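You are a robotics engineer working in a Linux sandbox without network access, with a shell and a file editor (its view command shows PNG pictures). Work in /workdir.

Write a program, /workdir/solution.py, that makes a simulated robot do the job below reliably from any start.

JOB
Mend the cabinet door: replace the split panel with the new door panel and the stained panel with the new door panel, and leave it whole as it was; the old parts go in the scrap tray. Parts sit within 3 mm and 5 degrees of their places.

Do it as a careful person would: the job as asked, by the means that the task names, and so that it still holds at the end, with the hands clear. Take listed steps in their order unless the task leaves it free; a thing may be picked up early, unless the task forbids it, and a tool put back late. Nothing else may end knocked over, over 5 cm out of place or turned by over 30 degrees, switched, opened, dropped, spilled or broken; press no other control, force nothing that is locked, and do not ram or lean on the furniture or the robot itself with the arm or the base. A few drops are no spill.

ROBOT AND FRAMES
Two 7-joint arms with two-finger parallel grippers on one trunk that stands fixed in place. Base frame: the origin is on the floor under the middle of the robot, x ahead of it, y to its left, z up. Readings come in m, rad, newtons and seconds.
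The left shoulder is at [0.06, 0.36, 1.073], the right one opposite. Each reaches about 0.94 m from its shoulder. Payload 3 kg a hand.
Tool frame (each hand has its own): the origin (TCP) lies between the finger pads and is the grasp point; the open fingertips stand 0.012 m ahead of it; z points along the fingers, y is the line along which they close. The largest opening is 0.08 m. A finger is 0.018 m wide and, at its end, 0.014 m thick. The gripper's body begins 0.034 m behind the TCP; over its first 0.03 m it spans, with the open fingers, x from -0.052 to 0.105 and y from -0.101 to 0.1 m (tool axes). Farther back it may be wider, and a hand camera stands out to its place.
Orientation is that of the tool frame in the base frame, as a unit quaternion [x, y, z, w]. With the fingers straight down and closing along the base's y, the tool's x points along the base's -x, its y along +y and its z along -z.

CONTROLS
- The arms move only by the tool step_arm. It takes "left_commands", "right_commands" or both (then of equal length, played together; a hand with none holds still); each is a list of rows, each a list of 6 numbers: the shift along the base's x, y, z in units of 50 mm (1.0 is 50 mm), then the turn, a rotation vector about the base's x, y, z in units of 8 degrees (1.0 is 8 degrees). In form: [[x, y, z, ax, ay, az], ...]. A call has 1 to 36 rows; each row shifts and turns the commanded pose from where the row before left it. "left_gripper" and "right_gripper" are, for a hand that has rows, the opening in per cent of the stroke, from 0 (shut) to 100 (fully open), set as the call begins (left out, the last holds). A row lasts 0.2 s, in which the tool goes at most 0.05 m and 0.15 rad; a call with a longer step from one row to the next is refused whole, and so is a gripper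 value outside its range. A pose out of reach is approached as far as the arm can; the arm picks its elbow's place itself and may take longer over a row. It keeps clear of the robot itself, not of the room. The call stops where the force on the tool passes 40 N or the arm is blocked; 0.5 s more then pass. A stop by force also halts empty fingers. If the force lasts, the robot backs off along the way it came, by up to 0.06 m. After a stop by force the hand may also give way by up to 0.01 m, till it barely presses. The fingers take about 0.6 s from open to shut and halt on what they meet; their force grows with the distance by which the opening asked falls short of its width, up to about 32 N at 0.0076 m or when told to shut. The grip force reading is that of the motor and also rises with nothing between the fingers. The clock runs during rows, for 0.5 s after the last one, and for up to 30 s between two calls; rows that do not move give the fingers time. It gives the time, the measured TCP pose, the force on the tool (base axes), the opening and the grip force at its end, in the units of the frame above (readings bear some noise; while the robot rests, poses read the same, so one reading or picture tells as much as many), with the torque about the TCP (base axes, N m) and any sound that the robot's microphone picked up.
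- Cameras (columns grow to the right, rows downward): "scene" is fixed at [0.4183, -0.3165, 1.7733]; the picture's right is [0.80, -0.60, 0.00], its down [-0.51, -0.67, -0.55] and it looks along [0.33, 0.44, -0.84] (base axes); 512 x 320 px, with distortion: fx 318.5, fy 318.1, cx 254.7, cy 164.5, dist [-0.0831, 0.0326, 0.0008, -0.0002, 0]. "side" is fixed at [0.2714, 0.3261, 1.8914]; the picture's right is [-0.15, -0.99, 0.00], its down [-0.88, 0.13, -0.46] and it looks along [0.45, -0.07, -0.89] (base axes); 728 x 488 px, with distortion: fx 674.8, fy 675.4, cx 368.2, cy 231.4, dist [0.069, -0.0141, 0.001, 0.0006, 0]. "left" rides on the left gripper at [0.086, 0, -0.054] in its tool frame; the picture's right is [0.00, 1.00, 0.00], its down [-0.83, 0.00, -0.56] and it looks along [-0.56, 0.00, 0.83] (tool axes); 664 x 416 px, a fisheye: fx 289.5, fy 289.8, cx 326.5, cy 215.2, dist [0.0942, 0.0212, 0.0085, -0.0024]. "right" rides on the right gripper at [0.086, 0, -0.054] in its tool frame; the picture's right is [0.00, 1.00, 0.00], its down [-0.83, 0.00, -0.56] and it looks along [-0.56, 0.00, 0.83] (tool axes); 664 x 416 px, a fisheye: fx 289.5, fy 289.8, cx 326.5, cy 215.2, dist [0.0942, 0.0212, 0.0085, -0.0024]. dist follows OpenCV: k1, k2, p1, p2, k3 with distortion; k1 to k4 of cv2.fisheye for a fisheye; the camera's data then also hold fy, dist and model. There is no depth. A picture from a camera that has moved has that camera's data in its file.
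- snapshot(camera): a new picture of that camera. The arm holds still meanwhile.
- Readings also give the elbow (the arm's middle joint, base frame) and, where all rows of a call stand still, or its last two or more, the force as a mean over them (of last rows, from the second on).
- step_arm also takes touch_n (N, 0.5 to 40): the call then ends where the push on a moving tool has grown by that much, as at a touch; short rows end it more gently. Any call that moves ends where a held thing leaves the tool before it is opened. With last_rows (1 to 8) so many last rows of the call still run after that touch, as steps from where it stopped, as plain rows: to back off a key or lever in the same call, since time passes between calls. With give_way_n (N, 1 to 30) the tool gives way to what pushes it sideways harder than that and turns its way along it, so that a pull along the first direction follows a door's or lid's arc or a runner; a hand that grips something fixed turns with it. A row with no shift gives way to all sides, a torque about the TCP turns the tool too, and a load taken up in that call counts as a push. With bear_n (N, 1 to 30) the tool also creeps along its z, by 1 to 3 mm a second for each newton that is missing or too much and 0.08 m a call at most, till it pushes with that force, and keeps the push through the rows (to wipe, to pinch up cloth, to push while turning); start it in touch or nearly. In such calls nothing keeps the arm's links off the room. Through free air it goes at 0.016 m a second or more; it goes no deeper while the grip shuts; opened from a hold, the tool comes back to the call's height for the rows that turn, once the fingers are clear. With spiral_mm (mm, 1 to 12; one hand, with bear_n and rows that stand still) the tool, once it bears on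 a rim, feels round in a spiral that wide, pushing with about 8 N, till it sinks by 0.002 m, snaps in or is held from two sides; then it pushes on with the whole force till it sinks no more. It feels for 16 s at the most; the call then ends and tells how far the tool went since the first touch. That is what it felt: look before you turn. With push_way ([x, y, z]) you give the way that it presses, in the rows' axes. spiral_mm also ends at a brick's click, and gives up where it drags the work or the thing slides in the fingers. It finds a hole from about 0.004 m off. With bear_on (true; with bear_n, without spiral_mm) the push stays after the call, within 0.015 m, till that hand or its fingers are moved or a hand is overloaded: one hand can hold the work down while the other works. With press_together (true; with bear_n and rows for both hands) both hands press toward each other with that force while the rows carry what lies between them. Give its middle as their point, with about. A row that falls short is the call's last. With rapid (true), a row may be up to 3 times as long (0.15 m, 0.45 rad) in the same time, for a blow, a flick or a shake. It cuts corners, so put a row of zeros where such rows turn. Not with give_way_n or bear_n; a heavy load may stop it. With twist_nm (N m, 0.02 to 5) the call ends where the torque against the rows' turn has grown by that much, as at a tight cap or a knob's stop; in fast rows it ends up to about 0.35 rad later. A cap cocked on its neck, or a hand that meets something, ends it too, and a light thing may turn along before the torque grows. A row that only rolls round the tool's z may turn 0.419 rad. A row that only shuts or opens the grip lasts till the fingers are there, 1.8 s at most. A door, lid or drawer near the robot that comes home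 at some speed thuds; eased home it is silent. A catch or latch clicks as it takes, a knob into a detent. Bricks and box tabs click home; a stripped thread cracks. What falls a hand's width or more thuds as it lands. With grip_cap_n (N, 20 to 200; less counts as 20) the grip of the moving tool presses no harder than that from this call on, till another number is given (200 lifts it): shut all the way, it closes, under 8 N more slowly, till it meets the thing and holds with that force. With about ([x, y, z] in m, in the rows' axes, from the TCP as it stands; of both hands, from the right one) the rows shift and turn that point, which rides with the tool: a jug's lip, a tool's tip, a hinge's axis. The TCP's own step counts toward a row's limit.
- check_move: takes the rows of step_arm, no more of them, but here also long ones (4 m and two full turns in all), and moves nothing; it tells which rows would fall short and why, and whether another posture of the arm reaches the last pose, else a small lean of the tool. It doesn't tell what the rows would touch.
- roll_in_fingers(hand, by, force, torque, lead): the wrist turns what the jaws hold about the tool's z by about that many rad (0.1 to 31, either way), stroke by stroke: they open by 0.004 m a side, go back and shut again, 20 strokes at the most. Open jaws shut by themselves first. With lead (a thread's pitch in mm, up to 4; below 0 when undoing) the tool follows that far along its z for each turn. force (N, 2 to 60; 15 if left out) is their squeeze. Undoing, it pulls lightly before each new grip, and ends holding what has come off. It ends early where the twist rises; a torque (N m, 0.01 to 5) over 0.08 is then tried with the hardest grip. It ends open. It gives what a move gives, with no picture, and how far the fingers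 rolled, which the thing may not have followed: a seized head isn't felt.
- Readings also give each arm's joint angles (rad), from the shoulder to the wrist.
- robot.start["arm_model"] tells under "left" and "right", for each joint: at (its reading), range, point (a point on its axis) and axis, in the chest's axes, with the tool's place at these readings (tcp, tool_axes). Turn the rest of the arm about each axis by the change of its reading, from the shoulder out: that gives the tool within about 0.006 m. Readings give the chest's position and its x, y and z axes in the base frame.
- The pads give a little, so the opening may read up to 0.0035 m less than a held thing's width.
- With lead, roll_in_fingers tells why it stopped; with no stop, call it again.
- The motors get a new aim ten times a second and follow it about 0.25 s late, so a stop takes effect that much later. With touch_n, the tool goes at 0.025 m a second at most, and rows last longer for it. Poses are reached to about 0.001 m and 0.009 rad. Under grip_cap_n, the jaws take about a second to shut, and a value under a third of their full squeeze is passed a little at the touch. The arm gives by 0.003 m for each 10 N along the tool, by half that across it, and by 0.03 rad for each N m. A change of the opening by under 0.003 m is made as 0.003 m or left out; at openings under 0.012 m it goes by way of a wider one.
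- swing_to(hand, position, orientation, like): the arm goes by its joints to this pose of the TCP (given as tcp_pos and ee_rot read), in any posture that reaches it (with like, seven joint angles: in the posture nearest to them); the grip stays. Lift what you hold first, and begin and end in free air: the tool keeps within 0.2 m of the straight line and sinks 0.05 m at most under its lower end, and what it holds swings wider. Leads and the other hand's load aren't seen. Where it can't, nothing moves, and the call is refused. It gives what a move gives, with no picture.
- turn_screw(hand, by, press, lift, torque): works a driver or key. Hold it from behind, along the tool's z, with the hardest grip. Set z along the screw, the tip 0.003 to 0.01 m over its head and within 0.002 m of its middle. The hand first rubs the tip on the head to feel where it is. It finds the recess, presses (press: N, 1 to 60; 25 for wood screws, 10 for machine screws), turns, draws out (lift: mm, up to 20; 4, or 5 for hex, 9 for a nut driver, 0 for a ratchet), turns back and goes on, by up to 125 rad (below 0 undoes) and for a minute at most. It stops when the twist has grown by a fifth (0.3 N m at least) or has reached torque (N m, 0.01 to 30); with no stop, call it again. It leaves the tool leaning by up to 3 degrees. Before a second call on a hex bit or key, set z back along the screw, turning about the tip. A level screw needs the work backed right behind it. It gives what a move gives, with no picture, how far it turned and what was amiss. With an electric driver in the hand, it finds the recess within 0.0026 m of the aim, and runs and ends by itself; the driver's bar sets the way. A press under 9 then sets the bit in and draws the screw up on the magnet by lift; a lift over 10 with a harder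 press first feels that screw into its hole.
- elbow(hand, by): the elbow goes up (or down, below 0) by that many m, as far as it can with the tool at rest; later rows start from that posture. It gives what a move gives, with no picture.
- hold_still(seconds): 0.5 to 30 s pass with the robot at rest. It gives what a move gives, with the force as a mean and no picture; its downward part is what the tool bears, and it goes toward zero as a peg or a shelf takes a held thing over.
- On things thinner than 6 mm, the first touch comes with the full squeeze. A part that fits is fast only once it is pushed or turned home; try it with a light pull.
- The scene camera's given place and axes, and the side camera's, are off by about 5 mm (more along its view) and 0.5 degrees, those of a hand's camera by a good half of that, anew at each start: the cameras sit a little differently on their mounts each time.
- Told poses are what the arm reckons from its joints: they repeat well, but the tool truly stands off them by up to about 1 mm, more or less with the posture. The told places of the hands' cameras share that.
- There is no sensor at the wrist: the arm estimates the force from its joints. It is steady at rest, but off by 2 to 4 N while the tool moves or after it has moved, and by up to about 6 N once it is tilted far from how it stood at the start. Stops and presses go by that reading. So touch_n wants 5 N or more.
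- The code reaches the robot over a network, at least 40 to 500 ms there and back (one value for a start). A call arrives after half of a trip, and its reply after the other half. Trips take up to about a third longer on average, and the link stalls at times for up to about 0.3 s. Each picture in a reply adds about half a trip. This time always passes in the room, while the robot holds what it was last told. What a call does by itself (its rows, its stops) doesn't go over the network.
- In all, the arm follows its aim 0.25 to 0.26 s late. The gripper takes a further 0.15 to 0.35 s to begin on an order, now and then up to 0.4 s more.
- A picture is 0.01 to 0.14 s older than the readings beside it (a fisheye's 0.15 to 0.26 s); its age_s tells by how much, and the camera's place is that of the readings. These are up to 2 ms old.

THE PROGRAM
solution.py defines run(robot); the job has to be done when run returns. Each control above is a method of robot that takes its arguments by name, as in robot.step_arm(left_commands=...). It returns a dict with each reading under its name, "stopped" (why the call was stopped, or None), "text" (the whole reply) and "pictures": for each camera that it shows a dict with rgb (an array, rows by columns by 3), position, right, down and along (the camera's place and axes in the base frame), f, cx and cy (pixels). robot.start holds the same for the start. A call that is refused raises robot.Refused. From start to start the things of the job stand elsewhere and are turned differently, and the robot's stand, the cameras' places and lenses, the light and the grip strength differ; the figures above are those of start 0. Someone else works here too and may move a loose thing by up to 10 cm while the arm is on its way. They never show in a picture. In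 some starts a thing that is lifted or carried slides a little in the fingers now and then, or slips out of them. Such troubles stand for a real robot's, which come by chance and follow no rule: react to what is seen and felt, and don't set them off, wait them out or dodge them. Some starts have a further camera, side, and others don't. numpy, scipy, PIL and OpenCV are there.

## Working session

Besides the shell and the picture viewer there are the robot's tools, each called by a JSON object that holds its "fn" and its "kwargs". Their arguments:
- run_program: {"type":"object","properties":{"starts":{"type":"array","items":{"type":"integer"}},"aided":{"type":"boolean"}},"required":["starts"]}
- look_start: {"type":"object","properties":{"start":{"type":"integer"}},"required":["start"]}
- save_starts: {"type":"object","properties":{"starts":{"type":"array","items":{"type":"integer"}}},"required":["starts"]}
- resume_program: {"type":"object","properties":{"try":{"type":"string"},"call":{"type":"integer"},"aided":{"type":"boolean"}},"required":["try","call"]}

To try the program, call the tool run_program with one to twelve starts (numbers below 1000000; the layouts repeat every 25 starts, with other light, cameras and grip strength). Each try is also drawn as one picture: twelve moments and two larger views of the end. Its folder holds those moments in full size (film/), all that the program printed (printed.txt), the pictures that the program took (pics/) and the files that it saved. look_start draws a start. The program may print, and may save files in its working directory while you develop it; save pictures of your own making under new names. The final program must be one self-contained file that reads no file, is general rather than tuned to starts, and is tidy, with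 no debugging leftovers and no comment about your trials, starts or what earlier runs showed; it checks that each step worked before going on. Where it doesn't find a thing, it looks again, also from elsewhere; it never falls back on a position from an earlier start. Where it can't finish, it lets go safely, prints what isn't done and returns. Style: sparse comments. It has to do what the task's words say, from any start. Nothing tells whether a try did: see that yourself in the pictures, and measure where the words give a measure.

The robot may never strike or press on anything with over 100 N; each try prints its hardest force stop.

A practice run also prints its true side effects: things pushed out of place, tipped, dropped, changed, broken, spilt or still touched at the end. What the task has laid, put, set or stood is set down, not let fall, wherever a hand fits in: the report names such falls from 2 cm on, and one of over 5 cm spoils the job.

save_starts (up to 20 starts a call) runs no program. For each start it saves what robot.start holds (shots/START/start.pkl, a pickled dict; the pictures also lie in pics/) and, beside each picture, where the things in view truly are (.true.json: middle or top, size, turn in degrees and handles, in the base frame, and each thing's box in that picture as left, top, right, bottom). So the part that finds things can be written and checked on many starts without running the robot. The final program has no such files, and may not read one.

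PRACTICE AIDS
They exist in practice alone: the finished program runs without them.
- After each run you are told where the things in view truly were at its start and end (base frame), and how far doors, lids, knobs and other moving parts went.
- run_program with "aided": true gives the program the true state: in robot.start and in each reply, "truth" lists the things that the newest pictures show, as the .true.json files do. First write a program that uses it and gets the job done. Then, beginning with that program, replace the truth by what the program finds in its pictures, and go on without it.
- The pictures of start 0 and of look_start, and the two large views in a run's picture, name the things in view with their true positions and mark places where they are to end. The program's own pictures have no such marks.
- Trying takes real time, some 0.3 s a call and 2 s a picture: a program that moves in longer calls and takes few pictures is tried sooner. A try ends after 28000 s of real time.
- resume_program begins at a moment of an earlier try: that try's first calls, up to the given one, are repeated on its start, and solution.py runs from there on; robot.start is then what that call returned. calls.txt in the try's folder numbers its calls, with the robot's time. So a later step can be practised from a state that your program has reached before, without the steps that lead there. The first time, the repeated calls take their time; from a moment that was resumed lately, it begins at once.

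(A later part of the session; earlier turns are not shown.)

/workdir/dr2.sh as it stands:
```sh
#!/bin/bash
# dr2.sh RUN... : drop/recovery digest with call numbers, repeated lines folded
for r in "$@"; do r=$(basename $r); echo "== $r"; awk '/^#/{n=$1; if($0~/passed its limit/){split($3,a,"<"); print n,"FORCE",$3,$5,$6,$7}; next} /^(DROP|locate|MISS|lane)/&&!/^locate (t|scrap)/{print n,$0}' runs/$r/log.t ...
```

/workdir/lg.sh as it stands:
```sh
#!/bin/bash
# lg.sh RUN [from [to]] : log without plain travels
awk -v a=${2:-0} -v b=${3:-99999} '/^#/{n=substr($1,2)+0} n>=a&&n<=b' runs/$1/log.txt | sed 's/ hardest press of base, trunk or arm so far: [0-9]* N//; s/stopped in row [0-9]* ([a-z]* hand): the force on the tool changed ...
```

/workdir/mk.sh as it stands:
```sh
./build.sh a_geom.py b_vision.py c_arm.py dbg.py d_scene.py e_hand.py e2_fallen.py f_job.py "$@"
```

{"fn": "run_program", "kwargs": {"starts": [129,130,131,132,133,134,135,136,137,138,139,140]}}

```text
start 129: the program ran to its end; ended at 503 s after 218 calls; force stops 0; side effects: none; picture: runs/077_start129/film.png
truly, at the start (base frame, m): door rail middle [0.71, 0.24, 0.911], turned -90.0 degrees; door panel middle [0.631, 0.537, 0.802], turned -119.0 degrees; door panel middle [0.684, 0.509, 0.802], turned -119.0 degrees; door panel middle [0.71, 0.139, 0.841], turned -90.0 degrees; walnut peg middle [0.7, 0.399, 0.911], turned -90.0 degrees; walnut peg middle [0.7, 0.081, 0.911], turned -90.0 degrees; split panel middle [0.71, 0.341, 0.841], turned -90.0 degrees; stained panel middle [0.71, 0.24, 0.841], turned -90.0 degrees; scrap tray inside top [0.745, -0.09, 0.746], turned -82.0 degrees; panel stand middle [0.657, 0.523, 0.764], turned -119.0 degrees; panelled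 door frame middle [0.71, 0.24, 0.842], turned -90.0 degrees; scrap tray middle [0.745, -0.09, 0.757], turned -82.0 degrees
truly, at the end (base frame, m): door rail middle [0.71, 0.24, 0.911], turned -90.0 degrees; door panel middle [0.709, 0.341, 0.841], turned -90.0 degrees; door panel middle [0.709, 0.241, 0.841], turned -90.0 degrees; door panel middle [0.71, 0.139, 0.841], turned -90.0 degrees; walnut peg middle [0.7, 0.399, 0.911], turned -90.0 degrees; walnut peg middle [0.7, 0.081, 0.911], turned -89.0 degrees; split panel middle [0.763, -0.087, 0.752], turned 95.0 degrees; stained panel middle [0.777, -0.113, 0.764], turned -82.0 degrees; scrap tray inside top [0.745, -0.09, 0.746], turned -82.0 degrees; panelled door frame middle [0.71, 0.24, 0.842], turned -90.0 degrees; panel stand middle [0.657, 0.523, 0.764], turned -118.0 degrees; scrap tray middle [0.745, -0.09, 0.757], turned -82.0 degrees

start 130: the program ran to its end; ended at 530 s after 223 calls; force stops 0; side effects: none; picture: runs/077_start130/film.png
truly, at the start (base frame, m): door rail middle [0.71, 0.29, 0.911], turned -90.0 degrees; door panel middle [0.639, 0.554, 0.802], turned -78.0 degrees; door panel middle [0.698, 0.566, 0.802], turned -78.0 degrees; door panel middle [0.71, 0.189, 0.841], turned -90.0 degrees; walnut peg middle [0.7, 0.449, 0.911], turned -90.0 degrees; walnut peg middle [0.7, 0.131, 0.911], turned -90.0 degrees; split panel middle [0.71, 0.391, 0.841], turned -90.0 degrees; stained panel middle [0.71, 0.29, 0.841], turned -90.0 degrees; scrap tray inside top [0.789, -0.047, 0.746], turned -75.0 degrees; panelled door frame middle [0.71, 0.29, 0.842], turned -90.0 degrees
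truly, at the end (base frame, m): door rail middle [0.709, 0.289, 0.911], turned -90.0 degrees; door panel middle [0.709, 0.391, 0.841], turned -90.0 degrees; door panel middle [0.71, 0.29, 0.841], turned -90.0 degrees; door panel middle [0.71, 0.188, 0.841], turned -90.0 degrees; walnut peg middle [0.7, 0.448, 0.911], turned -90.0 degrees; walnut peg middle [0.7, 0.13, 0.911], turned -90.0 degrees; split panel middle [0.804, -0.043, 0.752], turned 102.0 degrees; stained panel middle [0.802, 0.016, 0.758], turned -76.0 degrees; scrap tray inside top [0.789, -0.047, 0.746], turned -75.0 degrees; panelled door frame middle [0.71, 0.289, 0.842], turned -90.0 degrees; panel stand middle [0.668, 0.56, 0.764], turned -78.0 degrees

start 131: the program ran to its end; ended at 525 s after 227 calls; force stops 0; side effects: none; picture: runs/077_start131/film.png
truly, at the start (base frame, m): door rail middle [0.71, 0.29, 0.911], turned -90.0 degrees; door panel middle [0.646, 0.574, 0.802], turned -61.0 degrees; door panel middle [0.698, 0.603, 0.802], turned -61.0 degrees; door panel middle [0.71, 0.189, 0.841], turned -90.0 degrees; walnut peg middle [0.7, 0.449, 0.911], turned -90.0 degrees; walnut peg middle [0.7, 0.131, 0.911], turned -90.0 degrees; split panel middle [0.71, 0.391, 0.841], turned -90.0 degrees; stained panel middle [0.71, 0.29, 0.841], turned -90.0 degrees; scrap tray inside top [0.692, -0.076, 0.746], turned -73.0 degrees; scrap tray middle [0.692, -0.076, 0.757], turned -73.0 degrees; leaflet middle [0.951, -0.02, 0.873], turned -83.0 degrees; panelled door frame middle [0.71, 0.29, 0.842], turned -90.0 degrees
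truly, at the end (base frame, m): door rail middle [0.71, 0.289, 0.911], turned -90.0 degrees; door panel middle [0.71, 0.39, 0.841], turned -90.0 degrees; door panel middle [0.71, 0.288, 0.841], turned -90.0 degrees; door panel middle [0.71, 0.188, 0.841], turned -90.0 degrees; walnut peg middle [0.7, 0.448, 0.911], turned -90.0 degrees; walnut peg middle [0.7, 0.13, 0.911], turned -89.0 degrees; split panel middle [0.704, -0.023, 0.752], turned 105.0 degrees; stained panel middle [0.728, -0.096, 0.754], turned -74.0 degrees; scrap tray inside top [0.692, -0.076, 0.746], turned -73.0 degrees; panelled door frame middle [0.71, 0.289, 0.842], turned -90.0 degrees; panel stand middle [0.672, 0.588, 0.764], turned -61.0 degrees

start 132: the program ran to its end; ended at 550 s after 221 calls; force stops 0; side effects: none; picture: runs/077_start132/film.png
truly, at the start (base frame, m): door rail middle [0.71, 0.29, 0.911], turned -90.0 degrees; door panel middle [0.648, 0.61, 0.802], turned -71.0 degrees; door panel middle [0.705, 0.629, 0.802], turned -71.0 degrees; door panel middle [0.71, 0.189, 0.841], turned -90.0 degrees; walnut peg middle [0.7, 0.449, 0.911], turned -90.0 degrees; walnut peg middle [0.7, 0.131, 0.911], turned -90.0 degrees; split panel middle [0.71, 0.391, 0.841], turned -90.0 degrees; stained panel middle [0.71, 0.29, 0.841], turned -90.0 degrees; scrap tray inside top [0.723, -0.094, 0.746], turned -103.0 degrees
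truly, at the end (base frame, m): door rail middle [0.709, 0.289, 0.911], turned -90.0 degrees; door panel middle [0.71, 0.39, 0.841], turned -90.0 degrees; door panel middle [0.71, 0.289, 0.841], turned -90.0 degrees; door panel middle [0.71, 0.187, 0.841], turned -90.0 degrees; walnut peg middle [0.7, 0.448, 0.911], turned -90.0 degrees; walnut peg middle [0.7, 0.13, 0.911], turned -90.0 degrees; split panel middle [0.751, -0.052, 0.752], turned 75.0 degrees; stained panel middle [0.744, -0.129, 0.754], turned -104.0 degrees; scrap tray inside top [0.723, -0.094, 0.746], turned -103.0 degrees; panelled door frame middle [0.71, 0.289, 0.842], turned -90.0 degrees; panel stand middle [0.676, 0.619, 0.764], turned -72.0 degrees

start 133: the program ran to its end; ended at 482 s after 221 calls; force stops 0; side effects: none; picture: runs/077_start133/film.png
truly, at the start (base frame, m): door rail middle [0.71, 0.24, 0.911], turned -90.0 degrees; door panel middle [0.792, 0.558, 0.802], turned -111.0 degrees; door panel middle [0.848, 0.536, 0.802], turned -111.0 degrees; door panel middle [0.71, 0.139, 0.841], turned -90.0 degrees; walnut peg middle [0.7, 0.399, 0.911], turned -90.0 degrees; walnut peg middle [0.7, 0.081, 0.911], turned -90.0 degrees; split panel middle [0.71, 0.341, 0.841], turned -90.0 degrees; stained panel middle [0.71, 0.24, 0.841], turned -90.0 degrees; scrap tray inside top [0.732, -0.105, 0.746], turned -77.0 degrees; panelled door frame middle [0.71, 0.24, 0.842], turned -90.0 degrees
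truly, at the end (base frame, m): door rail middle [0.71, 0.239, 0.911], turned -90.0 degrees; door panel middle [0.71, 0.341, 0.841], turned -90.0 degrees; door panel middle [0.71, 0.239, 0.841], turned -90.0 degrees; door panel middle [0.71, 0.138, 0.841], turned -90.0 degrees; walnut peg middle [0.7, 0.398, 0.911], turned -90.0 degrees; walnut peg middle [0.7, 0.08, 0.911], turned -90.0 degrees; split panel middle [0.754, -0.1, 0.752], turned 98.0 degrees; stained panel middle [0.747, -0.044, 0.758], turned -80.0 degrees; scrap tray inside top [0.732, -0.105, 0.746], turned -77.0 degrees; panelled door frame middle [0.71, 0.239, 0.842], turned -90.0 degrees

start 134: the program ran to its end; ended at 538 s after 222 calls; force stops 0; side effects: none; picture: runs/077_start134/film.png
truly, at the start (base frame, m): door rail middle [0.71, 0.24, 0.911], turned -90.0 degrees; door panel middle [0.622, 0.544, 0.802], turned -60.0 degrees; door panel middle [0.674, 0.573, 0.802], turned -60.0 degrees; door panel middle [0.71, 0.139, 0.841], turned -90.0 degrees; walnut peg middle [0.7, 0.399, 0.911], turned -90.0 degrees; walnut peg middle [0.7, 0.081, 0.911], turned -90.0 degrees; split panel middle [0.71, 0.341, 0.841], turned -90.0 degrees; stained panel middle [0.71, 0.24, 0.841], turned -90.0 degrees; scrap tray inside top [0.792, -0.088, 0.746], turned -82.0 degrees; panelled door frame middle [0.71, 0.24, 0.842], turned -90.0 degrees; panel stand middle [0.648, 0.558, 0.764], turned -60.0 degrees; scrap tray middle [0.792, -0.088, 0.757], turned -82.0 degrees
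truly, at the end (base frame, m): door rail middle [0.71, 0.239, 0.911], turned -90.0 degrees; door panel middle [0.71, 0.34, 0.841], turned -90.0 degrees; door panel middle [0.71, 0.24, 0.841], turned -90.0 degrees; door panel middle [0.71, 0.139, 0.841], turned -90.0 degrees; walnut peg middle [0.7, 0.399, 0.911], turned -90.0 degrees; walnut peg middle [0.7, 0.081, 0.911], turned -90.0 degrees; split panel middle [0.812, -0.061, 0.752], turned 95.0 degrees; stained panel middle [0.809, -0.052, 0.764], turned -92.0 degrees; scrap tray inside top [0.792, -0.088, 0.746], turned -82.0 degrees; panelled door frame middle [0.71, 0.24, 0.842], turned -90.0 degrees; panel stand middle [0.647, 0.558, 0.764], turned -60.0 degrees

start 135: the program ran to its end; ended at 499 s after 219 calls; force stops 0; side effects: none; picture: runs/077_start135/film.png
truly, at the start (base frame, m): door rail middle [0.71, 0.24, 0.911], turned -90.0 degrees; door panel middle [0.705, 0.525, 0.802], turned -112.0 degrees; door panel middle [0.761, 0.502, 0.802], turned -112.0 degrees; door panel middle [0.71, 0.139, 0.841], turned -90.0 degrees; walnut peg middle [0.7, 0.399, 0.911], turned -90.0 degrees; walnut peg middle [0.7, 0.081, 0.911], turned -90.0 degrees; split panel middle [0.71, 0.341, 0.841], turned -90.0 degrees; stained panel middle [0.71, 0.24, 0.841], turned -90.0 degrees; scrap tray inside top [0.711, -0.131, 0.746], turned -93.0 degrees; panelled door frame middle [0.71, 0.24, 0.842], turned -90.0 degrees; scrap tray middle [0.711, -0.131, 0.757], turned -93.0 degrees; panel stand middle [0.733, 0.514, 0.764], turned -112.0 degrees
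truly, at the end (base frame, m): door rail middle [0.71, 0.239, 0.911], turned -90.0 degrees; door panel middle [0.71, 0.34, 0.841], turned -90.0 degrees; door panel middle [0.71, 0.239, 0.841], turned -90.0 degrees; door panel middle [0.71, 0.139, 0.841], turned -90.0 degrees; walnut peg middle [0.7, 0.399, 0.911], turned -90.0 degrees; walnut peg middle [0.7, 0.081, 0.911], turned -88.0 degrees; split panel middle [0.734, -0.084, 0.752], turned 86.0 degrees; stained panel middle [0.734, -0.16, 0.754], turned -94.0 degrees; scrap tray inside top [0.711, -0.131, 0.746], turned -93.0 degrees; panelled door frame middle [0.71, 0.24, 0.842], turned -90.0 degrees; panel stand middle [0.733, 0.514, 0.764], turned -112.0 degrees

start 136: the program ran to its end; ended at 493 s after 223 calls; force stops 0; side effects: none; picture: runs/077_start136/film.png
truly, at the start (base frame, m): door rail middle [0.71, 0.29, 0.911], turned -90.0 degrees; door panel middle [0.697, 0.601, 0.802], turned -108.0 degrees; door panel middle [0.754, 0.582, 0.802], turned -108.0 degrees; door panel middle [0.71, 0.189, 0.841], turned -90.0 degrees; walnut peg middle [0.7, 0.449, 0.911], turned -90.0 degrees; walnut peg middle [0.7, 0.131, 0.911], turned -90.0 degrees; split panel middle [0.71, 0.391, 0.841], turned -90.0 degrees; stained panel middle [0.71, 0.29, 0.841], turned -90.0 degrees; scrap tray inside top [0.699, -0.091, 0.746], turned -113.0 degrees; scrap tray middle [0.699, -0.091, 0.757], turned -113.0 degrees
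truly, at the end (base frame, m): door rail middle [0.709, 0.289, 0.911], turned -90.0 degrees; door panel middle [0.709, 0.39, 0.841], turned -90.0 degrees; door panel middle [0.71, 0.289, 0.841], turned -90.0 degrees; door panel middle [0.71, 0.188, 0.841], turned -90.0 degrees; walnut peg middle [0.7, 0.448, 0.911], turned -90.0 degrees; walnut peg middle [0.7, 0.13, 0.911], turned -90.0 degrees; split panel middle [0.736, -0.055, 0.752], turned 64.0 degrees; stained panel middle [0.714, -0.129, 0.755], turned -114.0 degrees; scrap tray inside top [0.699, -0.091, 0.746], turned -113.0 degrees; panelled door frame middle [0.71, 0.289, 0.842], turned -90.0 degrees; panel stand middle [0.725, 0.592, 0.764], turned -108.0 degrees

start 137: the program ran to its end; ended at 545 s after 223 calls; force stops 0; side effects: none; picture: runs/077_start137/film.png
truly, at the start (base frame, m): door rail middle [0.71, 0.29, 0.911], turned -90.0 degrees; door panel middle [0.71, 0.595, 0.802], turned -112.0 degrees; door panel middle [0.766, 0.573, 0.802], turned -112.0 degrees; door panel middle [0.71, 0.189, 0.841], turned -90.0 degrees; walnut peg middle [0.7, 0.449, 0.911], turned -90.0 degrees; walnut peg middle [0.7, 0.131, 0.911], turned -90.0 degrees; split panel middle [0.71, 0.391, 0.841], turned -90.0 degrees; stained panel middle [0.71, 0.29, 0.841], turned -90.0 degrees; scrap tray inside top [0.739, -0.066, 0.746], turned -80.0 degrees; panelled door frame middle [0.71, 0.29, 0.842], turned -90.0 degrees; panel stand middle [0.738, 0.584, 0.764], turned -112.0 degrees; scrap tray middle [0.739, -0.066, 0.757], turned -80.0 degrees
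truly, at the end (base frame, m): door rail middle [0.709, 0.289, 0.911], turned -90.0 degrees; door panel middle [0.71, 0.39, 0.841], turned -90.0 degrees; door panel middle [0.71, 0.289, 0.841], turned -90.0 degrees; door panel middle [0.71, 0.188, 0.841], turned -90.0 degrees; walnut peg middle [0.7, 0.448, 0.911], turned -90.0 degrees; walnut peg middle [0.7, 0.13, 0.911], turned -90.0 degrees; split panel middle [0.752, -0.016, 0.752], turned 98.0 degrees; stained panel middle [0.771, -0.089, 0.755], turned -82.0 degrees; scrap tray inside top [0.739, -0.066, 0.746], turned -80.0 degrees; panelled door frame middle [0.71, 0.289, 0.842], turned -90.0 degrees; panel stand middle [0.738, 0.584, 0.764], turned -112.0 degrees

start 138: the program ran to its end; ended at 529 s after 223 calls; force stops 0; side effects: none; picture: runs/077_start138/film.png
truly, at the start (base frame, m): door rail middle [0.71, 0.29, 0.911], turned -90.0 degrees; door panel middle [0.658, 0.568, 0.802], turned -88.0 degrees; door panel middle [0.718, 0.571, 0.802], turned -88.0 degrees; door panel middle [0.71, 0.189, 0.841], turned -90.0 degrees; walnut peg middle [0.7, 0.449, 0.911], turned -90.0 degrees; walnut peg middle [0.7, 0.131, 0.911], turned -90.0 degrees; split panel middle [0.71, 0.391, 0.841], turned -90.0 degrees; stained panel middle [0.71, 0.29, 0.841], turned -90.0 degrees; scrap tray inside top [0.666, -0.094, 0.746], turned -91.0 degrees
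truly, at the end (base frame, m): door rail middle [0.71, 0.29, 0.911], turned -90.0 degrees; door panel middle [0.71, 0.391, 0.841], turned -90.0 degrees; door panel middle [0.71, 0.29, 0.841], turned -90.0 degrees; door panel middle [0.71, 0.188, 0.841], turned -90.0 degrees; walnut peg middle [0.7, 0.448, 0.911], turned -90.0 degrees; walnut peg middle [0.7, 0.13, 0.911], turned -90.0 degrees; split panel middle [0.693, -0.048, 0.752], turned 86.0 degrees; stained panel middle [0.694, -0.126, 0.754], turned -91.0 degrees; scrap tray inside top [0.667, -0.094, 0.746], turned -91.0 degrees; panelled door frame middle [0.71, 0.289, 0.842], turned -90.0 degrees; panel stand middle [0.688, 0.57, 0.764], turned -88.0 degrees

start 139: the program ran to its end; ended at 492 s after 221 calls; force stops 0; side effects: none; picture: runs/077_start139/film.png
truly, at the start (base frame, m): door rail middle [0.71, 0.29, 0.911], turned -90.0 degrees; door panel middle [0.678, 0.647, 0.802], turned -114.0 degrees; door panel middle [0.733, 0.623, 0.802], turned -114.0 degrees; door panel middle [0.71, 0.189, 0.841], turned -90.0 degrees; walnut peg middle [0.7, 0.449, 0.911], turned -90.0 degrees; walnut peg middle [0.7, 0.131, 0.911], turned -90.0 degrees; split panel middle [0.71, 0.391, 0.841], turned -90.0 degrees; stained panel middle [0.71, 0.29, 0.841], turned -90.0 degrees; scrap tray inside top [0.682, -0.075, 0.746], turned -99.0 degrees; scrap tray middle [0.682, -0.075, 0.757], turned -99.0 degrees
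truly, at the end (base frame, m): door rail middle [0.71, 0.29, 0.911], turned -90.0 degrees; door panel middle [0.71, 0.392, 0.841], turned -90.0 degrees; door panel middle [0.71, 0.291, 0.841], turned -90.0 degrees; door panel middle [0.71, 0.19, 0.841], turned -90.0 degrees; walnut peg middle [0.7, 0.45, 0.911], turned -90.0 degrees; walnut peg middle [0.7, 0.132, 0.911], turned -90.0 degrees; split panel middle [0.716, -0.034, 0.752], turned 80.0 degrees; stained panel middle [0.705, -0.109, 0.754], turned -100.0 degrees; scrap tray inside top [0.682, -0.075, 0.746], turned -99.0 degrees; panelled door frame middle [0.71, 0.291, 0.842], turned -90.0 degrees; panel stand middle [0.706, 0.635, 0.764], turned -114.0 degrees

start 140: the program ran to its end; ended at 538 s after 218 calls; force stops 0; side effects: none; picture: runs/077_start140/film.png
truly, at the start (base frame, m): door rail middle [0.71, 0.29, 0.911], turned -90.0 degrees; door panel middle [0.701, 0.554, 0.802], turned -80.0 degrees; door panel middle [0.76, 0.564, 0.802], turned -80.0 degrees; door panel middle [0.71, 0.189, 0.841], turned -90.0 degrees; walnut peg middle [0.7, 0.449, 0.911], turned -90.0 degrees; walnut peg middle [0.7, 0.131, 0.911], turned -90.0 degrees; split panel middle [0.71, 0.391, 0.841], turned -90.0 degrees; stained panel middle [0.71, 0.29, 0.841], turned -90.0 degrees; scrap tray inside top [0.76, -0.095, 0.746], turned -98.0 degrees; scrap tray middle [0.76, -0.095, 0.757], turned -98.0 degrees; panelled door frame middle [0.71, 0.29, 0.842], turned -90.0 degrees
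truly, at the end (base frame, m): door rail middle [0.709, 0.289, 0.911], turned -90.0 degrees; door panel middle [0.71, 0.39, 0.841], turned -90.0 degrees; door panel middle [0.71, 0.29, 0.841], turned -90.0 degrees; door panel middle [0.71, 0.189, 0.841], turned -90.0 degrees; walnut peg middle [0.7, 0.449, 0.911], turned -90.0 degrees; walnut peg middle [0.7, 0.131, 0.911], turned -90.0 degrees; split panel middle [0.786, -0.05, 0.752], turned 79.0 degrees; stained panel middle [0.777, -0.127, 0.754], turned -98.0 degrees; scrap tray inside top [0.76, -0.095, 0.746], turned -98.0 degrees; panelled door frame middle [0.71, 0.29, 0.842], turned -90.0 degrees; panel stand middle [0.731, 0.559, 0.764], turned -80.0 degrees
```

```bash
cd /workdir; cat runs/077_*/printed.txt | head; cat > src/z_cfg.py <<'E'

DROP_SEED, DROP_STOP = 11, False
DROP_WHAT = [("fit the first new panel", 0.04, 0.45), ("fit the second new panel", 0.04, 0.55)]
E
./mk.sh z_cfg.py z_drop.py; awk '/^#/{print}' runs/070_start118/log.txt | grep -n 'fit_panel\|<grasp\|<pick\|bring\|line_up' | cut -c1-130 | sed -n 20,60p
```

```text
70:#95 222s travel:649<go:833<bring:1190 l [0.7115, 0.3709, 1.0402] F [0.7, -0.2, -0.8] g 0.0121
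71:#96 226s travel:649<inspect:1052<line_up:1593 r [0.5299, 0.171, 1.1265] F [-0.5, -4.8, -1.4] g 0.0801
72:#99 230s travel:649<inspect:1054<line_up:1593 r [0.3596, -0.2604, 1.1205] F [1.0, -3.0, -1.2] g 0.0801
73:#100 232s travel:649<fit_panel:1755<persist:1539 l [0.7106, 0.3737, 1.02] F [0.6, -0.1, -0.2] g 0.0121
74:#101 238s shove:1184<fit_panel:1756<persist:1539 l [0.711, 0.3726, 0.9911] F [-0.5, 0.5, 0.3] g 0.0121
75:#102 245s shove:1184<fit_panel:1756<persist:1539 l [0.7107, 0.3724, 0.9705] F [1.1, -0.5, 0.4] g 0.0121
76:#103 251s shove:1184<fit_panel:1756<persist:1539 l [0.7106, 0.3719, 0.9447] F [0.1, 1.1, -0.6] g 0.0121
77:#104 258s shove:1184<fit_panel:1756<persist:1539 l [0.7107, 0.3717, 0.8675] F [0.2, 0.9, 0.6] g 0.0121 stopped in row 28 (left 
82:#111 272s travel:649<grasp:1162<pick:1178 l [0.7108, 0.2898, 0.9082] F [0.2, 0.2, 1.1] g 0.0337
83:#112 275s grasp:1163<pick:1178<pick:1520 l [0.7111, 0.2892, 0.868] F [0.1, 0.6, 0.2] g 0.0337
84:#113 278s grip:683<grasp:1164<pick:1178 l [0.7109, 0.2892, 0.868] F [-1.0, -0.1, 0.3] g 0.0121
85:#114 283s shove:1184<pick:1179<pick:1520 l [0.7106, 0.2891, 0.9979] F [1.0, 1.0, 0.3] g 0.0121
102:#137 332s travel:649<grasp:1162<pick:1178 l [0.8296, 0.5568, 0.8689] F [0.8, 0.0, 0.9] g 0.0338
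103:#138 336s grasp:1163<pick:1178<pick:1520 l [0.8297, 0.5568, 0.8285] F [0.5, 0.6, 1.1] g 0.0338
104:#139 337s grip:683<grasp:1164<pick:1178 l [0.8297, 0.5567, 0.8289] F [0.5, 0.5, 1.1] g 0.0121
105:#140 340s shove:1184<pick:1179<pick:1520 l [0.8299, 0.5571, 0.8894] F [0.4, 1.1, -0.9] g 0.0121
106:#141 343s travel:649<go:833<bring:1190 l [0.8274, 0.5573, 1.0154] F [0.8, 1.4, -0.3] g 0.0121
107:#142 346s travel:649<go:833<bring:1190 l [0.7106, 0.2778, 1.0054] F [1.4, 0.3, 0.6] g 0.0121
108:#143 349s travel:649<inspect:1052<line_up:1593 r [0.5303, 0.1701, 1.0922] F [-0.4, -4.3, -1.4] g 0.0801
109:#146 354s travel:649<inspect:1054<line_up:1593 r [0.3595, -0.261, 1.1196] F [0.3, -3.2, -2.2] g 0.0801
110:#147 356s travel:649<fit_panel:1755<persist:1539 l [0.7102, 0.2765, 0.9851] F [1.4, 0.8, 1.0] g 0.0121
111:#148 362s shove:1184<fit_panel:1756<persist:1539 l [0.7103, 0.2765, 0.9537] F [-0.1, 2.0, 1.2] g 0.0121
112:#149 369s shove:1184<fit_panel:1756<persist:1539 l [0.7102, 0.2768, 0.8679] F [0.6, 0.8, 2.1] g 0.0121
117:#156 386s travel:649<grasp:1162<pick:1178 l [0.5875, 0.2895, 0.7954] F [0.8, 0.7, 0.4] g 0.0427
118:#157 388s grasp:1163<pick:1178<pick:1520 l [0.5878, 0.289, 0.7557] F [1.2, 1.1, 1.8] g 0.0427
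119:#158 390s grip:683<grasp:1164<pick:1178 l [0.5875, 0.289, 0.7558] F [0.6, 1.4, 1.9] g 0.0211
120:#159 392s shove:1184<pick:1179<pick:1520 l [0.5871, 0.2884, 0.7767] F [1.4, 0.8, -0.8] g 0.0211
122:#161 397s travel:649<go:833<bring:1190 l [0.7103, 0.2895, 0.9788] F [0.9, 0.9, -0.7] g 0.0211
123:#162 401s travel:649<inspect:1052<line_up:1593 r [0.5303, 0.1701, 1.0979] F [1.6, -3.4, -1.3] g 0.0801
124:#165 405s travel:649<inspect:1054<line_up:1593 r [0.3599, -0.2609, 1.1203] F [1.6, -2.7, -2.7] g 0.0801
134:#178 439s travel:649<grasp:1162<pick:1178 l [0.6014, 0.5184, 0.7933] F [1.7, 0.2, 1.5] g 0.0364
135:#179 442s grasp:1163<pick:1178<pick:1520 l [0.6013, 0.5186, 0.7538] F [0.5, 1.7, 0.8] g 0.0364
136:#180 444s grip:683<grasp:1164<pick:1178 l [0.6012, 0.5184, 0.7538] F [0.5, 1.6, 0.8] g 0.0136
137:#181 446s shove:1184<pick:1179<pick:1520 l [0.6018, 0.5187, 0.7747] F [0.4, 1.3, 0.5] g 0.0136
138:#182 449s travel:649<go:833<bring:1190 l [0.652, 0.449, 0.9178] F [0.6, 1.3, 0.9] g 0.0136
152:#200 485s travel:649<grasp:1162<pick:1178 l [0.6006, 0.063, 0.7931] F [0.5, 0.8, 0.9] g 0.036
153:#201 488s grasp:1163<pick:1178<pick:1520 l [0.601, 0.0627, 0.7533] F [0.5, 1.6, 1.8] g 0.036
154:#202 490s grip:683<grasp:1164<pick:1178 l [0.6013, 0.0631, 0.7535] F [0.2, 1.6, 1.3] g 0.0136
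155:#203 491s shove:1184<pick:1179<pick:1520 l [0.6008, 0.0639, 0.7734] F [1.1, 0.4, 0.5] g 0.0136
156:#204 494s travel:649<go:833<bring:1190 l [0.651, 0.131, 0.917] F [1.6, 1.4, 0.5] g 0.0136
```

View /workdir/runs/077_start134/film.png

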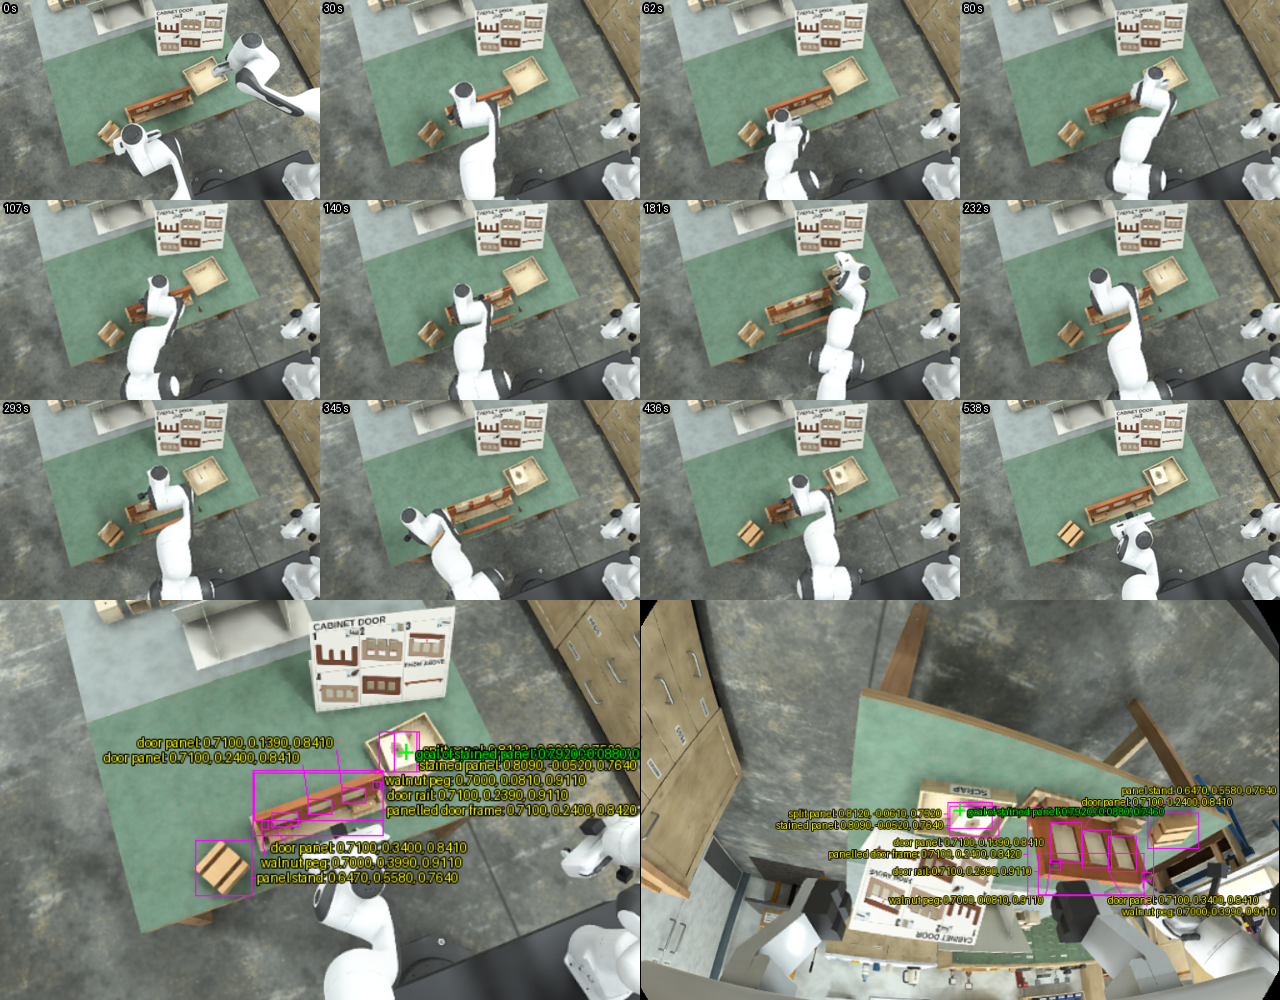

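{"fn": "run_program", "kwargs": {"starts": [0,1,2,3,4,5,6,7], "aided": true}}

```text
start 0: the program ran to its end; ended at 473 s after 162 calls; force stops 0; side effects: none; picture: runs/078_start0/film.png
truly, at the start (base frame, m): door rail middle [0.71, 0.29, 0.911], turned -90.0 degrees; door panel middle [0.708, 0.621, 0.802], turned -108.0 degrees; door panel middle [0.765, 0.603, 0.802], turned -108.0 degrees; door panel middle [0.71, 0.189, 0.841], turned -90.0 degrees; walnut peg middle [0.7, 0.449, 0.911], turned -90.0 degrees; walnut peg middle [0.7, 0.131, 0.911], turned -90.0 degrees; split panel middle [0.71, 0.391, 0.841], turned -90.0 degrees; stained panel middle [0.71, 0.29, 0.841], turned -90.0 degrees; scrap tray inside top [0.727, -0.075, 0.746], turned -102.0 degrees; panelled door frame middle [0.71, 0.29, 0.842], turned -90.0 degrees; panel stand middle [0.737, 0.612, 0.764], turned -108.0 degrees
truly, at the end (base frame, m): door rail middle [0.587, 0.289, 0.761], turned -90.0 degrees; door panel middle [0.709, 0.39, 0.841], turned -90.0 degrees; door panel middle [0.753, 0.522, 0.804], turned -72.0 degrees; door panel middle [0.71, 0.188, 0.841], turned -90.0 degrees; walnut peg middle [0.613, 0.512, 0.747], turned -89.0 degrees; walnut peg middle [0.613, 0.062, 0.747], turned -90.0 degrees; split panel middle [0.756, -0.034, 0.752], turned 76.0 degrees; stained panel middle [0.749, -0.11, 0.754], turned -103.0 degrees; scrap tray inside top [0.727, -0.075, 0.746], turned -102.0 degrees; scrap tray middle [0.727, -0.075, 0.757], turned -102.0 degrees; panelled door frame middle [0.71, 0.289, 0.842], turned -90.0 degrees
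Stopped because a part is nowhere to be seen. Not done: put the rail back, put the first peg back, put the second peg back, check the door, fit the second new panel.

start 1: the program ran to its end; ended at 405 s after 144 calls; force stops 3, the hardest at 60 N; side effects: none; picture: runs/078_start1/film.png
truly, at the start (base frame, m): door rail middle [0.71, 0.29, 0.911], turned -90.0 degrees; door panel middle [0.723, 0.619, 0.802], turned -105.0 degrees; door panel middle [0.781, 0.603, 0.802], turned -105.0 degrees; door panel middle [0.71, 0.189, 0.841], turned -90.0 degrees; walnut peg middle [0.7, 0.449, 0.911], turned -90.0 degrees; walnut peg middle [0.7, 0.131, 0.911], turned -90.0 degrees; split panel middle [0.71, 0.391, 0.841], turned -90.0 degrees; stained panel middle [0.71, 0.29, 0.841], turned -90.0 degrees; scrap tray inside top [0.72, -0.099, 0.746], turned -108.0 degrees; scrap tray middle [0.72, -0.099, 0.757], turned -108.0 degrees
truly, at the end (base frame, m): door rail middle [0.586, 0.29, 0.761], turned -90.0 degrees; door panel middle [0.71, 0.411, 0.971], turned -90.0 degrees; door panel middle [0.781, 0.603, 0.802], turned -105.0 degrees; door panel middle [0.71, 0.188, 0.841], turned -90.0 degrees; walnut peg middle [0.612, 0.511, 0.747], turned -90.0 degrees; walnut peg middle [0.613, 0.067, 0.747], turned -90.0 degrees; split panel middle [0.752, -0.059, 0.752], turned 70.0 degrees; stained panel middle [0.71, 0.289, 0.841], turned -90.0 degrees; scrap tray inside top [0.72, -0.099, 0.746], turned -108.0 degrees; scrap tray middle [0.72, -0.099, 0.757], turned -108.0 degrees; panelled door frame middle [0.71, 0.289, 0.842], turned -90.0 degrees
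Stopped because a part is nowhere to be seen. Not done: scrap the stained panel, fit the second new panel, put the rail back, put the first peg back, put the second peg back, check the door, fit the first new panel.

start 2: the program ran to its end; ended at 688 s after 268 calls; force stops 0; side effects: none; picture: runs/078_start2/film.png
truly, at the start (base frame, m): door rail middle [0.71, 0.29, 0.911], turned -90.0 degrees; door panel middle [0.688, 0.573, 0.802], turned -105.0 degrees; door panel middle [0.746, 0.557, 0.802], turned -105.0 degrees; door panel middle [0.71, 0.189, 0.841], turned -90.0 degrees; walnut peg middle [0.7, 0.449, 0.911], turned -90.0 degrees; walnut peg middle [0.7, 0.131, 0.911], turned -90.0 degrees; split panel middle [0.71, 0.391, 0.841], turned -90.0 degrees; stained panel middle [0.71, 0.29, 0.841], turned -90.0 degrees; scrap tray inside top [0.702, -0.037, 0.746], turned -107.0 degrees; scrap tray middle [0.702, -0.037, 0.757], turned -107.0 degrees; panelled door frame middle [0.71, 0.29, 0.842], turned -90.0 degrees; leaflet middle [0.958, -0.017, 0.873], turned -90.0 degrees
truly, at the end (base frame, m): door rail middle [0.71, 0.289, 0.911], turned -90.0 degrees; door panel middle [0.71, 0.39, 0.841], turned -90.0 degrees; door panel middle [0.71, 0.289, 0.841], turned -90.0 degrees; door panel middle [0.71, 0.188, 0.841], turned -90.0 degrees; walnut peg middle [0.7, 0.448, 0.911], turned -90.0 degrees; walnut peg middle [0.7, 0.13, 0.911], turned -90.0 degrees; split panel middle [0.72, -0.042, 0.752], turned 72.0 degrees; stained panel middle [0.714, -0.096, 0.759], turned -108.0 degrees; scrap tray inside top [0.702, -0.037, 0.746], turned -107.0 degrees; panelled door frame middle [0.71, 0.289, 0.842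], turned -90.0 degrees; panel stand middle [0.717, 0.565, 0.764], turned -105.0 degrees; scrap tray middle [0.702, -0.037, 0.757], turned -107.0 degrees

start 3: the program ran to its end; ended at 561 s after 237 calls; force stops 0; side effects: none; picture: runs/078_start3/film.png
truly, at the start (base frame, m): door rail middle [0.71, 0.29, 0.911], turned -90.0 degrees; door panel middle [0.685, 0.587, 0.802], turned -69.0 degrees; door panel middle [0.741, 0.609, 0.802], turned -69.0 degrees; door panel middle [0.71, 0.189, 0.841], turned -90.0 degrees; walnut peg middle [0.7, 0.449, 0.911], turned -90.0 degrees; walnut peg middle [0.7, 0.131, 0.911], turned -90.0 degrees; split panel middle [0.71, 0.391, 0.841], turned -90.0 degrees; stained panel middle [0.71, 0.29, 0.841], turned -90.0 degrees; scrap tray inside top [0.712, -0.067, 0.746], turned -117.0 degrees; scrap tray middle [0.712, -0.067, 0.757], turned -117.0 degrees; panelled door frame middle [0.71, 0.29, 0.842], turned -90.0 degrees
truly, at the end (base frame, m): door rail middle [0.71, 0.29, 0.911], turned -90.0 degrees; door panel middle [0.709, 0.39, 0.841], turned -90.0 degrees; door panel middle [0.71, 0.29, 0.841], turned -90.0 degrees; door panel middle [0.71, 0.189, 0.841], turned -90.0 degrees; walnut peg middle [0.7, 0.449, 0.911], turned -90.0 degrees; walnut peg middle [0.7, 0.131, 0.911], turned -90.0 degrees; split panel middle [0.752, -0.035, 0.752], turned 60.0 degrees; stained panel middle [0.721, -0.107, 0.754], turned -119.0 degrees; scrap tray inside top [0.712, -0.067, 0.746], turned -117.0 degrees; panelled door frame middle [0.71, 0.29, 0.842], turned -90.0 degrees; panel stand middle [0.712, 0.598, 0.764], turned -69.0 degrees

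start 4: the program ran to its end; ended at 247 s after 72 calls; force stops 0; side effects: door rail on the floor; picture: runs/078_start4/film.png
truly, at the start (base frame, m): door rail middle [0.71, 0.24, 0.911], turned -90.0 degrees; door panel middle [0.631, 0.537, 0.802], turned -119.0 degrees; door panel middle [0.684, 0.509, 0.802], turned -119.0 degrees; door panel middle [0.71, 0.139, 0.841], turned -90.0 degrees; walnut peg middle [0.7, 0.399, 0.911], turned -90.0 degrees; walnut peg middle [0.7, 0.081, 0.911], turned -90.0 degrees; split panel middle [0.71, 0.341, 0.841], turned -90.0 degrees; stained panel middle [0.71, 0.24, 0.841], turned -90.0 degrees; scrap tray inside top [0.745, -0.09, 0.746], turned -82.0 degrees
truly, at the end (base frame, m): door rail middle [-0.006, 0.378, 0.01], turned 44.0 degrees; door panel middle [0.631, 0.537, 0.802], turned -119.0 degrees; door panel middle [0.684, 0.509, 0.802], turned -119.0 degrees; door panel middle [0.71, 0.139, 0.841], turned -90.0 degrees; walnut peg middle [0.63, 0.323, 0.747], turned -91.0 degrees; walnut peg middle [0.615, 0.012, 0.747], turned -90.0 degrees; split panel middle [0.71, 0.341, 0.841], turned -90.0 degrees; stained panel middle [0.71, 0.24, 0.841], turned -90.0 degrees; scrap tray inside top [0.745, -0.09, 0.746], turned -82.0 degrees; scrap tray middle [0.745, -0.09, 0.757], turned -82.0 degrees; panelled door frame middle [0.71, 0.241, 0.842], turned -90.0 degrees
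Stopped because a part is nowhere to be seen. Not done: scrap the split panel, fit the first new panel, scrap the stained panel, fit the second new panel, put the rail back, put the first peg back, put the second peg back, check the door, lift the rail off.

start 5: the program ran to its end; ended at 606 s after 239 calls; force stops 0; side effects: none; picture: runs/078_start5/film.png
truly, at the start (base frame, m): door rail middle [0.71, 0.29, 0.911], turned -90.0 degrees; door panel middle [0.639, 0.554, 0.802], turned -78.0 degrees; door panel middle [0.698, 0.566, 0.802], turned -78.0 degrees; door panel middle [0.71, 0.189, 0.841], turned -90.0 degrees; walnut peg middle [0.7, 0.449, 0.911], turned -90.0 degrees; walnut peg middle [0.7, 0.131, 0.911], turned -90.0 degrees; split panel middle [0.71, 0.391, 0.841], turned -90.0 degrees; stained panel middle [0.71, 0.29, 0.841], turned -90.0 degrees; scrap tray inside top [0.789, -0.047, 0.746], turned -75.0 degrees; panel stand middle [0.668, 0.56, 0.764], turned -78.0 degrees; panelled door frame middle [0.71, 0.29, 0.842], turned -90.0 degrees
truly, at the end (base frame, m): door rail middle [0.71, 0.289, 0.911], turned -90.0 degrees; door panel middle [0.71, 0.39, 0.841], turned -90.0 degrees; door panel middle [0.71, 0.289, 0.841], turned -90.0 degrees; door panel middle [0.71, 0.188, 0.841], turned -90.0 degrees; walnut peg middle [0.7, 0.448, 0.911], turned -90.0 degrees; walnut peg middle [0.7, 0.13, 0.911], turned -90.0 degrees; split panel middle [0.809, -0.042, 0.752], turned 101.0 degrees; stained panel middle [0.801, 0.016, 0.758], turned -77.0 degrees; scrap tray inside top [0.789, -0.047, 0.746], turned -75.0 degrees; panelled door frame middle [0.71, 0.289, 0.842], turned -90.0 degrees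; panel stand middle [0.669, 0.56, 0.764], turned -78.0 degrees

start 6: the program ran to its end; ended at 401 s after 155 calls; force stops 0; side effects: none; picture: runs/078_start6/film.png
truly, at the start (base frame, m): door rail middle [0.71, 0.29, 0.911], turned -90.0 degrees; door panel middle [0.646, 0.574, 0.802], turned -61.0 degrees; door panel middle [0.698, 0.603, 0.802], turned -61.0 degrees; door panel middle [0.71, 0.189, 0.841], turned -90.0 degrees; walnut peg middle [0.7, 0.449, 0.911], turned -90.0 degrees; walnut peg middle [0.7, 0.131, 0.911], turned -90.0 degrees; split panel middle [0.71, 0.391, 0.841], turned -90.0 degrees; stained panel middle [0.71, 0.29, 0.841], turned -90.0 degrees; scrap tray inside top [0.692, -0.076, 0.746], turned -73.0 degrees; panel stand middle [0.672, 0.588, 0.764], turned -61.0 degrees; panelled door frame middle [0.71, 0.29, 0.842], turned -90.0 degrees
truly, at the end (base frame, m): door rail middle [0.566, 0.292, 0.761], turned -86.0 degrees; door panel middle [0.71, 0.392, 0.841], turned -90.0 degrees; door panel middle [0.631, 0.28, 0.753], turned -170.0 degrees; door panel middle [0.71, 0.189, 0.841], turned -90.0 degrees; walnut peg middle [0.631, 0.373, 0.747], turned -91.0 degrees; walnut peg middle [0.614, 0.063, 0.747], turned -90.0 degrees; split panel middle [0.705, -0.024, 0.752], turned 106.0 degrees; stained panel middle [0.727, -0.093, 0.755], turned -74.0 degrees; scrap tray inside top [0.692, -0.076, 0.746], turned -73.0 degrees; panelled door frame middle [0.71, 0.291, 0.842], turned -90.0 degrees; panel stand middle [0.672, 0.588, 0.764], turned -61.0 degrees
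Stopped because a fallen part is out of reach. Not done: put the rail back, put the first peg back, put the second peg back, check the door, fit the second new panel.

start 7: the program ran to its end; ended at 423 s after 153 calls; force stops 0; side effects: none; picture: runs/078_start7/film.png
truly, at the start (base frame, m): door rail middle [0.71, 0.29, 0.911], turned -90.0 degrees; door panel middle [0.648, 0.61, 0.802], turned -71.0 degrees; door panel middle [0.705, 0.629, 0.802], turned -71.0 degrees; door panel middle [0.71, 0.189, 0.841], turned -90.0 degrees; walnut peg middle [0.7, 0.449, 0.911], turned -90.0 degrees; walnut peg middle [0.7, 0.131, 0.911], turned -90.0 degrees; split panel middle [0.71, 0.391, 0.841], turned -90.0 degrees; stained panel middle [0.71, 0.29, 0.841], turned -90.0 degrees; scrap tray inside top [0.723, -0.094, 0.746], turned -103.0 degrees; scrap tray middle [0.723, -0.094, 0.757], turned -103.0 degrees; panelled door frame middle [0.71, 0.29, 0.842], turned -90.0 degrees
truly, at the end (base frame, m): door rail middle [0.587, 0.291, 0.761], turned -90.0 degrees; door panel middle [0.71, 0.392, 0.841], turned -90.0 degrees; door panel middle [0.672, 0.538, 0.779], turned 6.0 degrees; door panel middle [0.711, 0.19, 0.841], turned -90.0 degrees; walnut peg middle [0.631, 0.407, 0.747], turned -90.0 degrees; walnut peg middle [0.614, 0.068, 0.747], turned -91.0 degrees; split panel middle [0.759, -0.056, 0.752], turned 76.0 degrees; stained panel middle [0.744, -0.129, 0.754], turned -104.0 degrees; scrap tray inside top [0.723, -0.094, 0.746], turned -103.0 degrees; panel stand middle [0.676, 0.62, 0.764], turned -72.0 degrees; panelled door frame middle [0.71, 0.291, 0.842], turned -90.0 degrees
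Stopped because a fallen part is out of reach. Not done: put the rail back, put the first peg back, put the second peg back, check the door, fit the second new panel.
```

```bash
cd /workdir; N=14 ./dr2.sh runs/078_*; ./lg.sh 078_start4 44 56
```

```text
== 078_start0
#72 lane 0.012
   (+1 alike)
#142 DROP fit the second new panel [0.7367, 0.4465, 1.0528] 0.0
#143 MISS fit_panel a part slipped out of the fingers
#148 locate pale 3 0.28 [715 605 798 0 0 -17.2]
#150 locate pale 4 0.28 [715 605 798 0 0 -17.2]
#152 locate pale 5 0.16 [748 503 839 12 68 95.2]
#154 locate pale 6 0.42 [ 754 521 801 -151 28 21.9]
#156 locate pale 7 0.24 [697 637 811 0 10 -18.3]
#158 locate pale 8 0.24 [697 637 811 0 10 -18.3]
#160 locate pale 9 0.24 [697 637 811 0 10 -18.3]
#160 MISS waits a part is nowhere to be seen
== 078_start1
#73 lane 0.012
#97 DROP fit the first new panel [0.7087, 0.3697, 1.0417] 0.0
#98 MISS fit_panel a part slipped out of the fingers
#103 locate pale 3 0.29 [ 717 445 969 -14 -114 -135 ]
#105 FORCE move<travel<go [0.669, 0.4291, 1.0412]
#106 MISS fit_panel the arm did not get where it was sent
#112 locate pale 3 0.45 [704 431 974 3 171 15.7]
#114 FORCE move<travel<go [0.6698, 0.4293, 1.0416]
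#115 MISS fit_panel the arm did not get where it was sent
#121 locate pale 3 0.44 [707 426 972 2 173 21 ]
#123 FORCE move<travel<go [0.67, 0.4301, 1.0428]
#124 MISS fit_panel the arm did not get where it was sent
#130 locate pale 3 0.19 [765 287 787 -13 123 126.4]
#132 locate pale 4 0.17 [703 604 800 -1 0 -21.2]
== 078_start2
#72 lane 0.012
#96 DROP fit the first new panel [0.6835, 0.5543, 0.9966] 0.0
#97 MISS fit_panel a part slipped out of the fingers
#102 locate pale 3 0 [689 578 800 -0 0 -15.1]
#136 lane 0.012
#177 MISS fit_rail a part slipped out of the fingers
#182 locate red 3 0.94 [615 291 749 4 92 -4.2]
#184 locate groove 26.0
#186 locate groove 43.3
#186 locate drag left 4 4 [ -0 0 -10 0 0 0 ] [615 292 738 0 0 -5.6] [585 292 738 0 0 -5.6]
#196 locate groove 26.8
#198 locate groove 57.5
== 078_start3
#72 lane 0.012
   (+1 alike)
#143 DROP fit the second new panel [0.7401, 0.6084, 1.0052] 0.0
#144 MISS fit_panel a part slipped out of the fingers
#149 locate pale 3 0.91 [ 740 607 799 -176 -33 0.7]
== 078_start4
#53 MISS lift_rail a part slipped out of the fingers
#58 locate red 3 0.55 [653 768 896 -1 4 -76.3]
#60 locate red 4 0.58 [617 753 922 -33 39 90.3]
#62 locate red 5 0.15 [529 834 904 -28 -17 64.2]
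#64 locate red 6 0.49 [555 849 955 103 112 -34.5]
#66 locate red 7 0.15 [529 834 904 -28 -17 64.2]
#68 locate red 8 0 [561 812 972 87 131 -33.6]
#70 locate red 9 0.53 [586 835 965 -14 -1 -70.7]
#70 MISS waits a part is nowhere to be seen
== 078_start5
#73 lane 0.026
#121 lane 0.012
#144 DROP fit the second new panel [0.7103, 0.2891, 1.0282] 0.0
#145 MISS fit_panel a part slipped out of the fingers
#151 locate pale 3 0 [710 279 919 0 168 63.2]
== 078_start6
#75 lane 0.026
#122 lane 0.012
#145 DROP fit the second new panel [0.7101, 0.3055, 1.0508] 0.0
#146 MISS fit_panel a part slipped out of the fingers
#151 locate pale 3 0.37 [659 285 755 -80 57 68.9]
#153 locate pale 4 0.87 [630 281 751 66 61 -53.4]
#153 MISS waits a fallen part is out of reach
== 078_start7
#72 lane 0.012
   (+1 alike)
#144 DROP fit the second new panel [0.7069, 0.4982, 1.051] 0.0
#145 MISS fit_panel a part slipped out of the fingers
#151 locate pale 3 0.96 [671 537 777 86 105 -53.2]
#151 MISS waits a fallen part is out of reach
#44 95s move<travel<let_go l [0.6009, 0.0154, 0.8136] F [-0.7, -1.9, -0.6] g 0.036
match set 0.82 [ 1.2 -2.4 -0.1 0. 0. -0.1]
match red 1 0.6 0.0
grip [ 0. 0. -4.5 0. 0. 0. ] 0.021 0.043
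#48 104s move<travel<grasp l [0.7116, 0.2408, 0.9452] F [0.3, -0.1, 1.6] g 0.0432
#49 106s move<grasp<pick l [0.7109, 0.2407, 0.9053] F [0.7, 0.4, 1.8] g 0.0432
#50 109s move<grip<grasp l [0.7112, 0.2407, 0.9053] F [-0.3, 0.2, 2.3] g 0.0211
#51 112s move<shove<pick l [0.7111, 0.2406, 0.9703] F [-1.3, 1.6, 0.2] g 0.0207
#52 114s move<travel<go l [0.6741, 0.2407, 0.9285] F [-3.0, 0.0, 1.7] g 0.0 stopped in row 4 (left hand) the held thing left the tool
#53 115s move<back_off<go l [0.6737, 0.2408, 0.9593] F [-1.1, 0.1, 1.0] g 0.0 heard thud
MISS lift_rail a part slipped out of the fingers
#54 119s move<travel<go l [0.6103, 0.2406, 1.0402] F [0.6, 0.9, -0.9] g 0.0796 heard thud, thud, thud
```

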